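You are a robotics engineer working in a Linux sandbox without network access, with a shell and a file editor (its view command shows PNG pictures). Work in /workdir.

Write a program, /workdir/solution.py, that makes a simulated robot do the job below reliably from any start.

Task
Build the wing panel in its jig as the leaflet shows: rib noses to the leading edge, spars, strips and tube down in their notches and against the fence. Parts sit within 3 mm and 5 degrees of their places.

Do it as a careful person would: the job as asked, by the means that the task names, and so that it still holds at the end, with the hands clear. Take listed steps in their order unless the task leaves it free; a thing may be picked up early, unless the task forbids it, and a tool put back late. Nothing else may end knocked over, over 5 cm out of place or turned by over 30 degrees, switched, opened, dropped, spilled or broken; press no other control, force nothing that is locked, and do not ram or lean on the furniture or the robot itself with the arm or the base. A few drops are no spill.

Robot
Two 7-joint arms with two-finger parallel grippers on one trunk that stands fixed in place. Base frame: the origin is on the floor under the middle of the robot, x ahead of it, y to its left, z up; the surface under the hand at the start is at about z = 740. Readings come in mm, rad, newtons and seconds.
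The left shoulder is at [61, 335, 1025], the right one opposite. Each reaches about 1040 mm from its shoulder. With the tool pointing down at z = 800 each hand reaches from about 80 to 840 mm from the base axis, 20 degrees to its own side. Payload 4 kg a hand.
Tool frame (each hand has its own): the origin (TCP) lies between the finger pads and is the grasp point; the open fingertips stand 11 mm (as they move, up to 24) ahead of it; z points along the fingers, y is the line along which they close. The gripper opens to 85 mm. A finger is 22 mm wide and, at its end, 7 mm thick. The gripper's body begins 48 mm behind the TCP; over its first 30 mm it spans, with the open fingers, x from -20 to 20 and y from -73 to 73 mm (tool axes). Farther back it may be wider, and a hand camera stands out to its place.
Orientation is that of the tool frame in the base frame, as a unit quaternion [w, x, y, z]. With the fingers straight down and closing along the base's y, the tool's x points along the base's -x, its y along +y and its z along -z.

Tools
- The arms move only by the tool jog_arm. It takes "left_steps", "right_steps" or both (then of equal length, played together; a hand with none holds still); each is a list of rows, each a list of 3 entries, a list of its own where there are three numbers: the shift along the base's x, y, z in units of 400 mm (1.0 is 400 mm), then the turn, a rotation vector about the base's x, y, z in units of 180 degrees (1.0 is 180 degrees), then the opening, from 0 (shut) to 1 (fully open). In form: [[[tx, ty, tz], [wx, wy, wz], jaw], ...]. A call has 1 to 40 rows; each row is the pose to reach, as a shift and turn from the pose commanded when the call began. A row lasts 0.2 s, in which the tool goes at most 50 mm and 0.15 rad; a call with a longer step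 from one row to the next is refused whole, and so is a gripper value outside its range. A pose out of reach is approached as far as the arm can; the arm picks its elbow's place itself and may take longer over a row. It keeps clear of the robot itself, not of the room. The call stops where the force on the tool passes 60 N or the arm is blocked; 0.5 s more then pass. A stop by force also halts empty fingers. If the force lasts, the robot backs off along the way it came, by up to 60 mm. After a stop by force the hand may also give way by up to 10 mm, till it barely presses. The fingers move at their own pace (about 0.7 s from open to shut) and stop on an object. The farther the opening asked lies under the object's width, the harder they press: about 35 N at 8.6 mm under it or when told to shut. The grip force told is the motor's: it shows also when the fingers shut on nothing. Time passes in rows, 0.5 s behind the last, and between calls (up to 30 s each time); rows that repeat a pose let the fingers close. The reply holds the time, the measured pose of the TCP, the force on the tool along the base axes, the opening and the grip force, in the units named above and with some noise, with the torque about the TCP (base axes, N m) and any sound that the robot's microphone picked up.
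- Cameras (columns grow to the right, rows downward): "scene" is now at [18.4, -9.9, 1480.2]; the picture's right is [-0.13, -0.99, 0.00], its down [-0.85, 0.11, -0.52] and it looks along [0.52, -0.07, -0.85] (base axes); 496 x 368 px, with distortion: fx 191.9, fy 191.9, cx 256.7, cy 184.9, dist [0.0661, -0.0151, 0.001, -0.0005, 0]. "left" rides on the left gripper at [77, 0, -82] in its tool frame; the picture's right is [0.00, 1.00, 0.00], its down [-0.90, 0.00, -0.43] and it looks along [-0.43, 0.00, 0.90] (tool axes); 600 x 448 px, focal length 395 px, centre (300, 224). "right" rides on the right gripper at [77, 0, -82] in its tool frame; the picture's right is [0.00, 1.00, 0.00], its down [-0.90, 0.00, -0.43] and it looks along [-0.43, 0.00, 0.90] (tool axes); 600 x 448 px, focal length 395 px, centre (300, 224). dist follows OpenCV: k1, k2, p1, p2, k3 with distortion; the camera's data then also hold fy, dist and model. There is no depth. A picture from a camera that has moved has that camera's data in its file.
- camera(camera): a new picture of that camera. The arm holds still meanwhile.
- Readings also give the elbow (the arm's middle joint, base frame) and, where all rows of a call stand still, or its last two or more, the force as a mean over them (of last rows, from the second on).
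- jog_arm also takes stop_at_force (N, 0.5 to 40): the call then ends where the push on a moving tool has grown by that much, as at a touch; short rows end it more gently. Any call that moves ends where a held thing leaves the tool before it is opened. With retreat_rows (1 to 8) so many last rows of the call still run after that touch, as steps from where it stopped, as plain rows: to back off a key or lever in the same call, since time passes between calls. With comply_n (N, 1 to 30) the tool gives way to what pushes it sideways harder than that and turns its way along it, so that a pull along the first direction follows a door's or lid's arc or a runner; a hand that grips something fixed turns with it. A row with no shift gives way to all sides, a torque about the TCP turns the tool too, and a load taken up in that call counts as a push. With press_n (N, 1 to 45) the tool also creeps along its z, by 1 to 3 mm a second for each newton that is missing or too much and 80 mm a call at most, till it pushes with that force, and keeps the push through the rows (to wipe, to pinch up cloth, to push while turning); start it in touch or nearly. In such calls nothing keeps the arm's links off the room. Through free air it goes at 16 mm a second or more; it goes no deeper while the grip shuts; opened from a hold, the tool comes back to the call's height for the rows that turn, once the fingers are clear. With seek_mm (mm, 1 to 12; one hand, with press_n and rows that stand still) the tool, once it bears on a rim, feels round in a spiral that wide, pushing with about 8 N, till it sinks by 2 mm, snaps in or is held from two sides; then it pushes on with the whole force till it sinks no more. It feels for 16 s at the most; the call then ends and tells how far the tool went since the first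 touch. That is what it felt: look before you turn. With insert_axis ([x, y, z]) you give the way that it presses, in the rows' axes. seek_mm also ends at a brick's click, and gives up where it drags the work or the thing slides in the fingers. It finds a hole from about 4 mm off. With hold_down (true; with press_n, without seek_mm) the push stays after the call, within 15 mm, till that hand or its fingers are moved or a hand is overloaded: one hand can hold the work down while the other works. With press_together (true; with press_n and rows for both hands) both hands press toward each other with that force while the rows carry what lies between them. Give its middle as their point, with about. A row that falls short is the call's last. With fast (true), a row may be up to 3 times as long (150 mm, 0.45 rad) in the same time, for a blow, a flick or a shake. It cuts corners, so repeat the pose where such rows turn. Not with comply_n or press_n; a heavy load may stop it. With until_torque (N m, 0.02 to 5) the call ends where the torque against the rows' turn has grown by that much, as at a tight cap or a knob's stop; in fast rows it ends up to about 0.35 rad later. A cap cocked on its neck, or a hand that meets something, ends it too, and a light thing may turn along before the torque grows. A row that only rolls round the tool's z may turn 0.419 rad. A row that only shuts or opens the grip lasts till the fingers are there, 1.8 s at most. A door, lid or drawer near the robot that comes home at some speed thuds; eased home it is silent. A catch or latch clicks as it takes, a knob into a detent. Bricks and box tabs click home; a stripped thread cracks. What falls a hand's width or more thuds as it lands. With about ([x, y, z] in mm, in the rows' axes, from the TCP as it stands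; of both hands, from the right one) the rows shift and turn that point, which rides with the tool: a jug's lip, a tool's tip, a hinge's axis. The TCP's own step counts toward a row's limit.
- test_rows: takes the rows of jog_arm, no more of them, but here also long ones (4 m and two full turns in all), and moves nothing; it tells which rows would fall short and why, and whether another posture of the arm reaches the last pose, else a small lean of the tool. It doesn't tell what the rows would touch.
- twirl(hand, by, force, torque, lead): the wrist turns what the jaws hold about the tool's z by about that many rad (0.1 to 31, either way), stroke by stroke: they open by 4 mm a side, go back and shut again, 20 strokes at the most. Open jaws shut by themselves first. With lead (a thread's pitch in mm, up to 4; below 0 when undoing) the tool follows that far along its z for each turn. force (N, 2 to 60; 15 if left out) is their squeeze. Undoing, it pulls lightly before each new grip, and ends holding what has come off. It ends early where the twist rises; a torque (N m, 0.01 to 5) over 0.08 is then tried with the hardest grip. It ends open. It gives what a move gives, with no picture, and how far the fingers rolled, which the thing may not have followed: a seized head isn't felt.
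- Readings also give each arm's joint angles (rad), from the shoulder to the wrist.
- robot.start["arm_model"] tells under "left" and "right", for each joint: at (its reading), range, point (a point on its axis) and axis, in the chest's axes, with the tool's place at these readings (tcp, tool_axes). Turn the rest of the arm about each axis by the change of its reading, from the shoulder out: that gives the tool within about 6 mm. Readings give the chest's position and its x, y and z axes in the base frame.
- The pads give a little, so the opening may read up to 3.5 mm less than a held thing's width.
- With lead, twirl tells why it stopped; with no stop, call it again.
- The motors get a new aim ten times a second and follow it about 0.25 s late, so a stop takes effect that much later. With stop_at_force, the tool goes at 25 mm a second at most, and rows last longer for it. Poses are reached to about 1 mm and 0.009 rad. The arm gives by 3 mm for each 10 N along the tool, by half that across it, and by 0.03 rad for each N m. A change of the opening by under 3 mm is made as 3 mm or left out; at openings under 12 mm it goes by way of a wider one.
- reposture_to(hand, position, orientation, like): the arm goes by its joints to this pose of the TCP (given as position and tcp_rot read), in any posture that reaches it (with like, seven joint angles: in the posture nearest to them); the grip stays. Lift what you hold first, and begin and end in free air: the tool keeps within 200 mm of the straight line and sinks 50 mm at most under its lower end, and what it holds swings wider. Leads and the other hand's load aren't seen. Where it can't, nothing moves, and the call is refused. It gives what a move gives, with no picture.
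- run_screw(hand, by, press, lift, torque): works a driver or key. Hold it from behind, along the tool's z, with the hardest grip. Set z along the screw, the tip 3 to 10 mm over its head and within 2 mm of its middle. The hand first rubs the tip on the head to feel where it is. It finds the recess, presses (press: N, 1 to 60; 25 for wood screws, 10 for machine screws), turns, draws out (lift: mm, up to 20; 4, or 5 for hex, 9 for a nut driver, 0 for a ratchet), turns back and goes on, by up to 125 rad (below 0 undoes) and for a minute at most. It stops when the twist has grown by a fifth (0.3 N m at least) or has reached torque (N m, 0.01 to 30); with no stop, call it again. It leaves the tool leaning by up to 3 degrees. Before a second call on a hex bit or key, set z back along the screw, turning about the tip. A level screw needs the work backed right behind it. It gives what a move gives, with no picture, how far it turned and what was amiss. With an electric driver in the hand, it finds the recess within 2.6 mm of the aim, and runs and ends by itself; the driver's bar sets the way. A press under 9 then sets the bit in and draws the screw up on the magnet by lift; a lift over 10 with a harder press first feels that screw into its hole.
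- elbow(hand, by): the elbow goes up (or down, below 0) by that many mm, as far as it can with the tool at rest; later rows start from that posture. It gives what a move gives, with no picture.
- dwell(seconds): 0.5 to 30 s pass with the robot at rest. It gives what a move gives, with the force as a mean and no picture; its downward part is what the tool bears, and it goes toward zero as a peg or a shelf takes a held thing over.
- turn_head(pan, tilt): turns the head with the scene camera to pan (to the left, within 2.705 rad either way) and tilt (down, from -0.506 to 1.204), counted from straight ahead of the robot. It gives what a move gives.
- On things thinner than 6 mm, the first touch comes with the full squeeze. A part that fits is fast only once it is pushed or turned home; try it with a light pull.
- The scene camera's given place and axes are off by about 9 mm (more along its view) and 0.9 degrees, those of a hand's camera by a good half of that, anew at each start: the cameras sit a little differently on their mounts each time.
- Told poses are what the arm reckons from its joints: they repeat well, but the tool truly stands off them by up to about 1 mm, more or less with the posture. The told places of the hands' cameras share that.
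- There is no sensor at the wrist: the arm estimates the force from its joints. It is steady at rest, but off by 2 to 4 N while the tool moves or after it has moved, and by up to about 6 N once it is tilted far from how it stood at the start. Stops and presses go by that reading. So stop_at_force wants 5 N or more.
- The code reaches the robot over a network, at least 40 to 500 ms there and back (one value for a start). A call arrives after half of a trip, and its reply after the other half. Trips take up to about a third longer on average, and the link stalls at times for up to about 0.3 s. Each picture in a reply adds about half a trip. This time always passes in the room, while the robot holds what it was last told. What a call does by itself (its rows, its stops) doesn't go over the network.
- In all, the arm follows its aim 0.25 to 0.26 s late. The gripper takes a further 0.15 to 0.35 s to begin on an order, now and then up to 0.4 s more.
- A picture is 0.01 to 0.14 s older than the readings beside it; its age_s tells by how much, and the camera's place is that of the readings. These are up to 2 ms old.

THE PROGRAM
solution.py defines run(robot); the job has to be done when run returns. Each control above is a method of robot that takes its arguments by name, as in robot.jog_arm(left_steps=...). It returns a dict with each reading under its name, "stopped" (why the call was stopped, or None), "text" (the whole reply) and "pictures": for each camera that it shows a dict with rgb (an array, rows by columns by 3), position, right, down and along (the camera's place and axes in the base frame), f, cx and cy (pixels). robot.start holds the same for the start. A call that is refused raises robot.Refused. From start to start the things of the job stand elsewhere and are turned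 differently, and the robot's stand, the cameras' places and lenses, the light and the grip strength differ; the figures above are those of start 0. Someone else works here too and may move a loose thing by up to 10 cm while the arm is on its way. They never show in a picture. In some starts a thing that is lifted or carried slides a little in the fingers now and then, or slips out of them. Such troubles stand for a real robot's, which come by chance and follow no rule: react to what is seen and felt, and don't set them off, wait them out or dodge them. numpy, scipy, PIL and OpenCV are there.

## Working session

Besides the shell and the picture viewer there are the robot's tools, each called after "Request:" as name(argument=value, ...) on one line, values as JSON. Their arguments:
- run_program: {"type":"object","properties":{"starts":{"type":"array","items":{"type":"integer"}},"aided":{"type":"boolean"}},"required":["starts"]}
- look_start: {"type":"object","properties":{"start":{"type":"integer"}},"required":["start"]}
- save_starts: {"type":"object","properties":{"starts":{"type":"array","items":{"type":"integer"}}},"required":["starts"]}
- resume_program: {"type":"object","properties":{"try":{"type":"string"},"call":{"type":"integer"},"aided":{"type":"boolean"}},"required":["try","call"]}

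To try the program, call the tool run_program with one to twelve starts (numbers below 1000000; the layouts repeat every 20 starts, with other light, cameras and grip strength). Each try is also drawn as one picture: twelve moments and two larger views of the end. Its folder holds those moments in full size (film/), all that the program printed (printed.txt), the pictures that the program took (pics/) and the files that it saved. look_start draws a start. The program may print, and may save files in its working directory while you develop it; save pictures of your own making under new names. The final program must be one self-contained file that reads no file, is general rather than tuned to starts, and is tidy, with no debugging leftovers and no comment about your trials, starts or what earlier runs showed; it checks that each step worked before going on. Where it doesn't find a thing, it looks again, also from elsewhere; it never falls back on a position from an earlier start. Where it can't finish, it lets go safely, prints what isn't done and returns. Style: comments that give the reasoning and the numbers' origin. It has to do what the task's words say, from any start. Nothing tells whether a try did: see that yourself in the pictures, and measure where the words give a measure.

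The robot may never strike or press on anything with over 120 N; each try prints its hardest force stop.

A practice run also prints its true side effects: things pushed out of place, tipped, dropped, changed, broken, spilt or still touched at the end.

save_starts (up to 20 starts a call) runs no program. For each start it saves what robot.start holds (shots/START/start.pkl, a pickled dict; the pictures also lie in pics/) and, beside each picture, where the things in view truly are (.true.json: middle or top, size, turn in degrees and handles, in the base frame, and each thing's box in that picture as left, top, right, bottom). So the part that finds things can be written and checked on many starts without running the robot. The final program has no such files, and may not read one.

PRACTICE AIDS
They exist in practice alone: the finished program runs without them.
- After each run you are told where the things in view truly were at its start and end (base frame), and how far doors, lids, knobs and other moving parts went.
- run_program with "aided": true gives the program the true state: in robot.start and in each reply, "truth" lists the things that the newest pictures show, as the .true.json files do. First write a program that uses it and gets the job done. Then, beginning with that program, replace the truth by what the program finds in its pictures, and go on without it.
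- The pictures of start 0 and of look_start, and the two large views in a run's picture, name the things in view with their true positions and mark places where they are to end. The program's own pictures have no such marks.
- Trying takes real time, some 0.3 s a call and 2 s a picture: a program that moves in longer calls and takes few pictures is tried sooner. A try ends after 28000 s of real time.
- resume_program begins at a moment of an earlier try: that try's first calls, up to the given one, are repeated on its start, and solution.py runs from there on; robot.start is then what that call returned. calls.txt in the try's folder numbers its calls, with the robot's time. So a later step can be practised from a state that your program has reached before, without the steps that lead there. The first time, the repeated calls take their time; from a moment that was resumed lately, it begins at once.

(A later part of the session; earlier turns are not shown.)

```bash
cd /workdir && ls && wc -l src/*.py solution.py && cat mk.sh mkd.sh lg.sh
```

```text
V.pkl
V2.pkl
ba0.py
d4.npy
d4b.npy
dev.py
devdrop.py
drop.py
dv.py
ed.py
ev.py
hl.py
hs
jigs.pkl
lg.sh
lib0.py
log.txt
m1.py
m2.py
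m3.py
m4.py
m5.py
main_aid.py
main_collect.py
main_t.py
mk.sh
mkd.sh
o1.py
pics
runs
shots
solution.py
src
src_old
src_v1
start0
t1.py
t10.py
t11.py
t12.py
t13.py
t14.py
t15.py
t16.py
t17.py
t18.py
t19.py
t2.py
t20.py
t21.py
t22.py
t23.py
t24.py
t25.py
t26.py
t27.py
t28.py
t29.py
t3.py
t30.py
t31.py
t32.py
t33.py
t34.py
t35.py
t36.py
t37.py
t38.py
t39.py
t4.py
t40.py
t41.py
t42.py
t43.py
t44.py
t45.py
t46.py
t5.py
t6.py
t7.py
t8.py
t9.py
tl.py
v
   101 src/a_head.py
   281 src/b_view.py
   208 src/c_solid.py
    97 src/d_find.py
   173 src/d_stray.py
   247 src/e_arm.py
   121 src/f_parts.py
   528 src/g_build.py
  1874 solution.py
  3630 total
#!/bin/bash
# usage: mk.sh main.py
cat src/[a-y]_*.py "$1" > solution.py
#!/bin/bash
# usage: mkd.sh 'python config'
(cat dev.py; echo "$1"; cat drop.py) > devdrop.py; ./mk.sh devdrop.py; python -c "import solution"
#!/bin/bash
grep -vE "^   (fit|jig|spot|examine|fence|.*STOP|TROUBLE)|^cal" runs/$1/log.txt | sed 's/^ *//; s/  */ /g; s/\[ /[/g' | cut -c1-${2:-150}
```

```bash
cd /workdir && cat src/g_build.py
```

```text
# ---------------------------------------------------------------------------------------------
# The job.
# ---------------------------------------------------------------------------------------------
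ATTEMPTS = 8
FIXTURES = [(Pose(), block(*box)) for box in JIG_BOXES[:3]]


class Load:
    """A part in a hand: the grip, its pose in the tool's frame, and the pose it was taken from."""

    def __init__(self, arm, part, grip, held, origin):
        self.arm, self.part, self.grip, self.held, self.origin = arm, part, grip, held, origin

    @property
    def pose(self):
        return self.arm.pose @ self.held

    @property
    def ready(self):
        return self.grip.final and self.arm.side == self.part.stock.side

    def raise_to(self, height):
        """Straight up till its lowest corner is that high; slowly while it may be in a slot."""
        rise = height - (self.arm.aim @ self.held)(self.part.solid.corners)[:, 2].min()
        if rise > 1:
            self.arm.move(self.arm.aim.shifted((0, 0, min(rise, 15))), pace=5)
        if rise > 16:
            self.arm.move(self.arm.aim.shifted((0, 0, rise - 15)))

    def release(self):
        up, self.arm.load = self.pose.R @ self.grip.up, None
        self.arm.grip(self.grip.width + 5)
        self.arm.move(self.arm.aim.shifted(16 * up), pace=4)


class Builder:
    def __init__(self, robot):
        self.robot = robot
        self.arms = {side: Arm(robot, side) for side in ("left", "right")}
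        self.parts, self.placed = leaflet(), []
        # Each arm's errors change a little with its posture: the jig as last seen from close by.
        self.local = {side: Pose() for side in self.arms}
        self.skews = {}
        self.before = {}    # each arm's survey of the table as it was at the start
        self.tried = []     # where the fingers have gone for the part in hand

    def other(self, arm):
        return self.arms["left" if arm.side == "right" else "right"]

    def park(self, arm):
        if np.linalg.norm(arm.aim.p - arm.home.p) > 20:
            arm.swing(arm.home)

    # -- Getting ready --------------------------------------------------------------------------

    def find_jig(self):
        """The jig's rough pose in the base frame, from the head's camera."""
        for pan in (None, 0.0, 0.4, -0.4):
            if pan is not None:
                self.robot.turn_head(pan=pan, tilt=0.95)
            picture = self.robot.camera(camera="scene")["pictures"]["scene"]
            jig, score = spot_jig(View(picture), (550, 0, TABLE_GUESS + BOARD), (350, 550))
            if score > 0.6:
                return jig
        raise Trouble("the jig is not to be seen")

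    def calibrate(self, arm):
        """Finds the camera's true mount and the jig's true pose, from all round."""
        views = []
        for attempt in range(3):
            # Heading, and how far the camera stands along it and above the plan.
            for yaw, ahead, up in ((180, 50, 255), (-90, -125, 190), (180, -105, 195), (90, 80, 235)):
                yaw *= arm.sign
                target = np.array([-10.0, (60 - 50 * attempt) * arm.sign, 0])
                views.append(arm.look_at(target, turn("z", yaw) @ (ahead, 0, up), yaw))
            try:
                arm.mount, jig, misfit = calibrate(views)
            except Trouble:
                continue
            if misfit < 1.5:
                arm.jig = arm.jig @ jig
                return
        raise Trouble(f"the {arm.side} camera's pictures of the jig do not agree")

    def survey(self, arm):
        """Three pictures of the arm's half of the table, always from the same places."""
        return [arm.look_at(np.array([-50.0, 150 * arm.sign, 0]), np.array([x, y * arm.sign, z]))
                for x, y, z in ((-250, 0, 420), (-30, 170, 450), (-50, -130, 440))]

    def prepare(self):
        for arm in self.arms.values():
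            arm.swing(arm.home)
        jig = self.find_jig()
        for arm in self.arms.values():
            arm.jig = jig
            self.calibrate(arm)
            self.before[arm.side] = self.survey(arm)
            self.park(arm)

    # -- Finding a part -------------------------------------------------------------------------

    def look_across(self, arm, part, pose, offset):
        """A picture with the part lying from left to right in it, from the offset (ahead, to the
        left and up, as the camera faces)."""
        yaw = min((part.heading(pose) + way for way in (90, -90)),
                  key=lambda yaw: abs(arm.twist(Pose(pose.p, hand_axes(yaw)))[0]))
        return arm.look_at(pose(part.solid.spine.p), turn("z", yaw) @ offset, yaw,
                           pose(part.solid.corners))

    def examine(self, arm, part, rough):
        """The exact pose, from a close look, and how clearly it shows (0 to 2)."""
        view = self.look_across(arm, part, rough, (-110, 0, 235))
        fits = []
        for about in (0, 180) if part.keyed and part.kind != "tip" else (0,):
            # A rib that was jolted stays leaning in its slot.
            for lean in (0, -12, 12) if part.rib else (0,):
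                pose = rough @ Pose(R=turn("z", about) @ turn("x", lean))
                doubt = part.doubt(along=0 if part.stick else 16, across=7, yaw=3.5)
                pose, clear = fit_solid([view], part.solid, pose, doubt)
                if part.stick:
                    pose, clear = fit_solid([view], part.solid, find_ends(view, part.solid, pose),
                                            part.doubt(along=3, across=2, yaw=0.5))
                # Without its ends, the tube could be a stretch of any stick.
                endless = part.kind == "tube" and clear[1] < 0.5
                fits.append((pose, clear.sum() - 0.15 * (lean != 0) - endless))
        pose, score = max(fits, key=lambda fit: fit[1])
        return pose, score * colour_suits(view, part.kind, pose)

    def locate(self, arm, part):
        """Looks over the stock from one place after another, at last for parts in any turn. A true
        part shows at 0.9 or more and other things at under 0.7; poor light lowers both."""
        stock = part.stock
        count = sum(other.kind == part.kind for other in self.parts[len(self.placed):])
        for n, shift in enumerate([(0, 0), (0, 130), (0, -130), (-110, 0), (110, 0)]):
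            view = arm.look_at(stock.middle + (*shift, 0), np.array([-90.0, 0, 480]))
            angles = stock.angles if n < 3 else np.arange(0, 180 * (1 + (part.kind == "tip")), 1.5)
            found = spot(view, part.kind, stock.middle, stock.half, angles, max(count, 3))
            # Of those that show well, the one nearest to the jig need not pass over the others.
            well = sum(score > 0.75 * found[0][0] for score, _ in found[:count])
            found[:well] = sorted(found[:well], key=lambda find: abs(find[1].p[1]))
            for score, rough in found[:3]:
                if score > 0.2:
                    pose, score = self.examine(arm, part, rough)
                    if score > 0.85 - 0.04 * n:
                        return pose
        return None

    def hunt(self, arm, part, near):
        """Looks for a part that may lie anyhow: for what is new on the arm's half of the table,
        and then closely from four sides. It was last at the pose near."""
        solid = part.solid
        known = np.concatenate([at(thing.points) for at, thing in self.obstacles()])
        survey = [Clues(view, part.kind, before)
                  for view, before in zip(self.survey(arm), self.before[arm.side])]
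        # What has fallen lies near where it fell.
        found = sorted(((score - 0.0005 * np.linalg.norm(pose.p - near.p), pose)
                        for score, pose in find_strays(survey, solid, known) if score > 0.25),
                       key=lambda find: -find[0])
        for pose in [pose for _, pose in found[:2]] + [near] * part.in_stock(near):
            distance = 290 if part.stick else 240
            views = [self.look_across(arm, part, pose, distance * np.array(way)) for way in
                     ((-0.5, 0, 0.87), (-0.1, 0.4, 0.91), (0.35, 0, 0.94), (-0.1, -0.4, 0.91))]
            score, pose = refine_stray([Clues(view, part.kind) for view in views], solid, pose)
            if score > 0.35 and distinct([(score, pose)], solid, known):
                # A stick's outline says little about its roll; the edges within it say more.
                fits = [fit_solid(views, solid, pose @ variant, part.doubt(3, 2, 2, 8, 1, 1),
                                  solid.spine.p, self.obstacles())
                        for variant in part.variants[:8 if part.kind == "leading" else 1]]
                return max(fits, key=lambda fit: fit[1][0])[0]
        return None

    def find(self, part, near):
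        """The part's pose. near is where it was last, if it has been touched or has fallen."""
        arm = self.arms[part.stock.side]
        self.park(self.other(arm))
        pose = (near and self.hunt(arm, part, near)) or self.locate(arm, part)
        for arm in (arm, self.other(arm)):
            if pose is None:
                self.park(self.other(arm))
                pose = self.hunt(arm, part, part.place)
        if pose is None:
            raise Trouble("it is not to be found")
        return pose

    # -- Taking it ------------------------------------------------------------------------------

    def free(self, tool, opening):
        """Whether the hand at this pose is clear of the table, the jig and what is built."""
        points, (low, high) = tool(hand_points(opening)), BOARD_BOX
        if points[:, 2].min() < -BOARD or inside(points, JIG_BOXES + [((*low, -20), (*high, 0))]):
            return False
        return not any(inside(tool.inv(done.place(done.solid.points)), hand_boxes(opening))
                       for done in self.placed)

    def fits_place(self, part, grip):
        """Whether the part's own arm can put it in with this grip."""
        arm = self.arms[part.stock.side]
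        return grip.final and arm.works_at(part.place @ grip.tool)

    def choose_grip(self, part, pose):
        """The arm, the part's pose (one that is alike from several sides may count any way round)
        and the grip: as upright as reach and neighbours allow, and where it has not failed."""
        options = []
        for turned in (pose @ same for same in part.symmetries):
            for side in (0, 90, -90, 180):
                _, across, up = ((turned @ part.solid.spine).R @ turn("x", side))[2]
                if up < 0.55:
                    continue
                # The hand follows a roll by up to 25 degrees; the pads square up the rest.
                roll = np.degrees(np.arctan2(across, up))
                roll = -(roll - np.clip(roll, -25, 25))
                for n, spot_ in enumerate([*part.spots, *part.holds] if side == 0 else part.holds):
                    point = turned(Grip(part, spot_, side).point)
                    cost = 12 * n + 2 * abs(roll) + 100 * (side != 0 or spot_ not in part.spots)
                    cost += 40 * sum(np.linalg.norm(point - old) < 12 for old in self.tried)
                    options += [(cost + abs(lean) + hand / 9, turned, (spot_, side, hand, lean, roll))
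                                for hand in (0, 180) for lean in range(-44, 45, 2)]
        own = self.arms[part.stock.side]
        # The other hand has to pass it on, but a part on its side has to be passed on anyway.
        options = [(cost + (0 if arm is own else 150 if how[1] == 0 else -30), arm, turned, how)
                   for cost, turned, how in options for arm in self.arms.values()]
        for _, arm, turned, how in sorted(options, key=lambda option: option[0]):
            grip = Grip(part, *how)
            if (arm.works_at(turned @ grip.tool)
                    and (arm is not own or not grip.final or self.fits_place(part, grip))
                    and self.free(turned @ grip.tool.shifted(grip.spare * grip.up), grip.opening - 4)):
                return arm, turned, grip
        raise Trouble("the fingers cannot get at it")

    def last_look(self, arm, part, pose, grip):
        """From over the grip, where the part really is, and how clearly it shows there."""
        arm.settle(pose @ grip.over)
        view = arm.look()
        doubt = part.doubt(along=0 if part.stick else 3, across=5, yaw=1.5, side=grip.side)
        fits = [fit_solid([view], part.solid, pose, doubt, grip.point)]
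        # The leading edge's round side shows best from straight above.
        if part.kind == "leading" and grip.side == 0:
            fits.append(fit_solid([view], part.solid, fits[0][0] @ part.variants[1], doubt))
            if fits[1][1][0] > max(fits[0][1][0] + 0.1, 0.5):
                del fits[0]
        return fits[0][0], fits[0][1][0]

    def clasp(self, arm, part, pose, grip):
        """Goes from over the grip onto the part and shuts the fingers on it. Returns the load, or
        None if something is in the way."""
        arm.settle(pose @ grip.over, 0.5)
        goal = pose @ grip.tool
        if arm.go(goal, pace=5, stop=8) and np.linalg.norm(arm.pose.p - goal.p) > grip.spare:
            return arm.move(pose @ grip.over, pace=5)
        arm.grip(0)
        if not -min(2.5, grip.width / 2) < arm.width - grip.width < 1.2:
            raise Trouble(f"the fingers shut to {arm.width:.1f} mm, not {grip.width:.1f}")
        # The pads have centred the part and turned it parallel to themselves.
        held = arm.pose.inv @ pose @ Pose(grip.point)
        across = held.R @ part.solid.spine.R @ turn("x", grip.side)[:, 1]
        square_up = Rotation.align_vectors([(0, np.sign(across[1]), 0)], [across])[0].as_matrix()
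        held = Pose(held.p * (1, 0, 1), square_up @ held.R) @ Pose(-grip.point)
        arm.load = Load(arm, part, grip, held, pose)
        return arm.load

    def pick(self, part, pose):
        for _ in range(4):
            arm, pose, grip = self.choose_grip(part, pose)
            self.park(self.other(arm))
            if arm.side != part.stock.side:
                arm.swing((pose @ grip.over).shifted((0, 0, FLYING)))
            arm.fly(pose @ grip.over, jaw=grip.opening)
            # Someone may have moved it meanwhile.
            seen, clear = self.last_look(arm, part, pose, grip)
            if clear < 0.35:
                raise Trouble("it no longer lies where it was")
            pose, turned = seen, seen.R[:, 0] @ pose.R[:, 0] < 0
            if not turned:
                self.tried.append(pose(grip.point))
                if self.clasp(arm, part, pose, grip):
                    arm.load.raise_to(part.carry)
                    return arm.load
        raise Trouble("the fingers meet something on the way to it")

    def meeting(self, load, grip):
        """A pose of the part above the jig at which both hands have their grips, and the swivel
        of each elbow for it; None if there is none."""
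        tools = {load.arm.side: load.held.inv, self.other(load.arm).side: grip.tool}
        left, right = (tools[side]((0, 0, -WRIST)) for side in ("left", "right"))
        middle = (load.grip.point + grip.point) / 2
        # Each wrist goes to its own side, and both above the part.
        axes = Rotation.align_vectors([left - right, (left + right) / 2 - middle + grip.up],
                                      [(0, 1, 0), (0, 0, 1)], [np.inf, 1])[0].as_matrix()
        where = load.arm.jig.inv((470, 0, load.arm.jig.p[2] + 200))
        for yaw, pitch in sorted(((yaw, pitch) for yaw in range(-40, 41, 20)
                                  for pitch in range(-180, 180, 15)), key=np.linalg.norm):
            pose = Pose(where, turn("yz", (pitch, yaw))) @ Pose(middle, axes).inv
            swivels = {side: next((swivel for swivel in (SWIVEL, 30, 5, 80) if all(
                self.arms[side].posture(pose @ tool @ Pose((0, 0, -back)), swivel) is not None
                for back in (0, 100))), None) for side, tool in tools.items()}
            if None not in swivels.values() and pose(load.part.solid.corners)[:, 2].min() > 90:
                return pose, swivels
        return None

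    def plan_hand_over(self, load):
        """The other hand's grip and their meeting. The part's own hand takes it as it goes in; the
        other hand takes it so that the own hand can do that next."""
        part = load.part
        finals = [Grip(part, spot_, 0, hand, lean) for spot_ in part.spots for hand in (0, 180)
                  for lean in sorted(range(-44, 45, 4), key=abs)]
        finals = [grip for grip in finals if self.fits_place(part, grip)]
        giving_back = load.arm.side != part.stock.side
        between = (Grip(part, spot_, 0, hand, lean) for lean in (60, -60, 30, -30)
                   for spot_ in part.holds for hand in (0, 180))
        for grip in finals if giving_back else between:
            if grip.clears(load.grip) and (giving_back or any(f.clears(grip) for f in finals)):
                meeting = self.meeting(load, grip)
                if meeting:
                    return grip, *meeting
        raise Trouble("the hands cannot pass it between them")

    def hand_over(self, load):
        """Passes the part to the other hand, to right it after a fall."""
        giver, taker, part = load.arm, self.other(load.arm), load.part
        grip, pose, swivels = self.plan_hand_over(load)
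        load.raise_to(FLYING + 30)
        giver.swing(pose @ load.held.inv @ Pose((0, 0, -80)), swivels[giver.side])
        taker.grip(grip.opening + 6)
        taker.swing(pose @ grip.away, swivels[taker.side])
        giver.move(pose @ load.held.inv, pace=20)
        try:
            taker.move(load.pose @ grip.over, pace=10, stop=8)
            seen, clear = self.last_look(taker, part, load.pose, grip)
            plain = clear > 0.4 and part.distance(seen, load.pose) < 10
            taken = self.clasp(taker, part, seen if plain else load.pose, grip)
            if taken is None:
                raise Trouble("the hands are in each other's way")
        except Trouble:
            taker.grip(grip.opening)
            taker.go(pose @ grip.over, pose @ grip.away, pace=10)
            self.park(taker)
            raise
        taken.origin = load.origin
        load.release()
        giver.move(taken.pose @ load.grip.over, taken.pose @ load.grip.away, pace=15)
        self.park(giver)
        if taken.ready:
            taker.swing(level(-40, part.place.p[1], FLYING + 30) @ taken.held.inv)
        return taken

    def put_back(self, load):
        """Sets the part down where it came from, tilting the hand by 25 degrees at the most."""
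        arm = load.arm
        goal = load.origin @ load.held.inv
        if goal.R[2, 2] > -0.7:
            yaw, lean, roll = hand_angles(arm.aim.R)
            axes = hand_axes(yaw, *np.clip((lean, roll), -25, 25))
            goal = Pose(load.origin(load.part.solid.spine.p) - axes @ load.held(load.grip.point), axes)
        load.raise_to(CARRY)
        arm.move(goal.shifted((0, 0, CARRY + 10 - load.origin.p[2])), pace=30)
        arm.settle(goal.shifted((0, 0, 30)))
        arm.go(goal.shifted((0, 0, -1)), pace=3, stop=8)

    def let_go(self):
        """Frees the hands after some trouble. Returns where a part left them, if one did."""
        left_at = None
        for arm in self.arms.values():
            if arm.load:
                try:
                    arm.mind_load()
                    self.put_back(arm.load)
                except Trouble:
                    pass
                left_at, arm.load = arm.load.pose, None
            if arm.jaw == 0:
                arm.grip(arm.width + 5)
            if arm.aim.p[2] < FLYING:
                arm.go(arm.aim.shifted((0, 0, FLYING - arm.aim.p[2])), pace=10)
        return left_at

    # -- Putting it in --------------------------------------------------------------------------

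    def obstacles(self):
        return FIXTURES + [(part.place, part.solid) for part in self.placed]

    def fingers(self, arm):
        tool = self.local[arm.side].inv @ arm.pose
        return [(tool, block(*box)) for box in finger_boxes(arm.width)]

    def side_view(self, arm, part, height):
        """A picture of the part at that height over its place, from aslant on the arm's side."""
        pose = level(*part.place.p[:2], height)
        # A hand that points far along its forearm cannot turn freely, so aim short of the part.
        short, offset, yaw = (((-70, -40), (-160, -110, 270), 0) if part.stick else
                              ((0, 100 * arm.sign), (-40, 100 * arm.sign, 230), 180))
        view = arm.look_at(pose((*short, 8)), np.array(offset, float), yaw, pose(part.solid.corners))
        # In such postures the camera points up to half a degree off. The printed lines tell how,
        # until the ribs and edges hide them; by then each kind of view has been taken.
        told, key = view.camera, (arm.side, part.stick)
        view.camera = told.nudged(self.skews.get(key, np.zeros(6)))
        if len(self.placed) < 10:
            covers = [(at, solid.box) for at, solid in self.obstacles() + [(pose, part.solid)]]
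            jig, share = fit_jig(view, Pose(), covers, (7, 4, 2), (3.0, 0.5))
            if share > 0.7:
                view.camera = jig.inv @ view.camera
                self.skews[key] = told.gap(view.camera)
        return view

    def feel_fence(self, load):
        """Touches the fence with the stick's end, behind the ribs, to learn where that end is."""
        arm, part = load.arm, load.part

        def at(y, z):
            return self.local[arm.side] @ level(-90, part.place.p[1] + y, z) @ load.held.inv

        arm.move(Pose((at(-9, CARRY).p[0], *arm.aim.p[1:]), arm.aim.R), at(-9, CARRY), pace=30)
        arm.settle(at(-9, HOVER))
        arm.move(at(-9, 28), pace=5, stop=8)
        if not arm.go(at(9, 28), pace=0.6, stop=5):
            raise Trouble("its end did not meet the fence")
        error = GAP - (part.place.inv @ self.local[arm.side].inv @ load.pose).p[1]
        load.held = load.held @ Pose((0, error, 0))
        arm.move(at(-3, 28), at(-3, HOVER), pace=12)
        # A finger has 7.5 mm to spare on either side between two ribs.
        if abs(error) > 6:
            raise Trouble("it is held too near a rib's station")

    def measure(self, load):
        """With the part hovering over its place, finds how it sits in the fingers and where the
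        jig is. The hand's own camera looks along the part and cannot tell whether it has slid
        down or tipped, so the other hand looks from the side."""
        arm, part = load.arm, load.part
        local = self.local[arm.side]
        arm.settle(local @ level(*part.place.p[:2], HOVER) @ load.held.inv, 0.15)
        side = self.side_view(self.other(arm), part, HOVER)
        own = arm.look()
        covers = [(at, solid.box) for at, solid in self.obstacles() + [(load.pose, part.solid)]]
        jig, share = fit_jig(own, local, covers)
        if share > 0.5:
            under = part.place.p * (1, 1, 0)
            local = self.local[arm.side] = level(*jig(under), jig.yaw) @ Pose(-under)
        pose, clear = fit_solid([side], part.solid, local.inv @ load.pose,
                                part.doubt(along=0 if part.stick else 4, up=9, pitch=5), load.grip.point,
                                self.obstacles() + self.fingers(arm))
        pose = local @ pose if clear[0] > 0.35 else load.pose
        doubt = part.doubt(along=0 if part.stick else 3, across=2.5, yaw=1)
        load.held = arm.pose.inv @ fit_solid([own], part.solid, pose, doubt, load.grip.point)[0]

    def lower(self, load):
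        """Lowers the part into its place. Returns how far above its goal it stopped."""
        arm, part = load.arm, load.part
        local = self.local[arm.side]
        x, y, seat = part.place.p

        def at(z, aside=0.0):
            return local @ level(x + aside, y, z) @ load.held.inv

        tips = load.held.inv([(-11, 0, FINGERTIP), (11, 0, FINGERTIP)])[:, 2].min()
        # The two edges pass the ribs' ends a little outboard, or they would tip the ribs out.
        aside = 1.6 * np.sign(x) if part.kind in ("leading", "trailing") else 0.0
        arm.settle(at(44, aside), 0.25 if part.rib else 0.12)
        stopped = None
        if aside:
            stopped = arm.go(at(17, aside), pace=3, stop=8)
            if not stopped:
                arm.move(at(16.5, aside / 8))
        # Go on till it is felt to sit, even if that is deeper than the pictures said.
        if not stopped:
            arm.go(at(max(seat - 10, part.floor - tips)), pace=2.5, stop=8)
        return (local.inv @ load.pose).p[2] - max(seat, part.floor - tips)

    def insert(self, load):
        if load.part.stick:
            self.feel_fence(load)
        else:
            load.arm.move(level(*load.part.place.p[:2], load.part.carry) @ load.held.inv, pace=30)
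        for _ in range(3):
            self.measure(load)
            # A part that misses its slots stands on their rims, 7 mm or more too high.
            if self.lower(load) < 4:
                return load.release()
            load.raise_to(HOVER)
        raise Trouble("it does not go into its place")

    def seated(self, part):
        """Whether a look from the side shows the part down in its place."""
        arm = self.arms["right"]
        self.park(self.other(arm))
        view = self.side_view(arm, part, part.place.p[2])
        pose, clear = fit_solid([view], part.solid, part.place,
                                part.doubt(along=4, up=9, pitch=3), others=self.obstacles())
        return clear[0] > 0.4 and part.distance(pose, part.place) < 2.5

    # -- The whole job --------------------------------------------------------------------------

    def install(self, part):
        near, self.tried = None, []
        for _ in range(ATTEMPTS):
            try:
                near = self.find(part, near)
                # The first look may have been a poor one, or it may have fallen into its place.
                if part.distance(near, part.place) < 2.5:
                    return
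                load = self.pick(part, near)
                while not load.ready:
                    load = self.hand_over(load)
                self.insert(load)
                if self.seated(part):
                    return
                near = part.place
            except (Trouble, self.robot.Refused) as trouble:
                print(f"{part.name}: {trouble}")
                near = self.let_go() or near
        raise Trouble(f"the {part.name} could not be put in")

    def build(self):
        self.prepare()
        for part in self.parts:
            self.install(part)
            self.placed.append(part)


def run(robot):
    builder = Builder(robot)
    try:
        builder.build()
    except (Trouble, robot.Refused) as trouble:
        missing = [part.name for part in builder.parts[len(builder.placed):]]
        print(f"Stopped: {trouble}. Not done: {', '.join(missing)}.")
    for arm in builder.arms.values():
        builder.park(arm)
```

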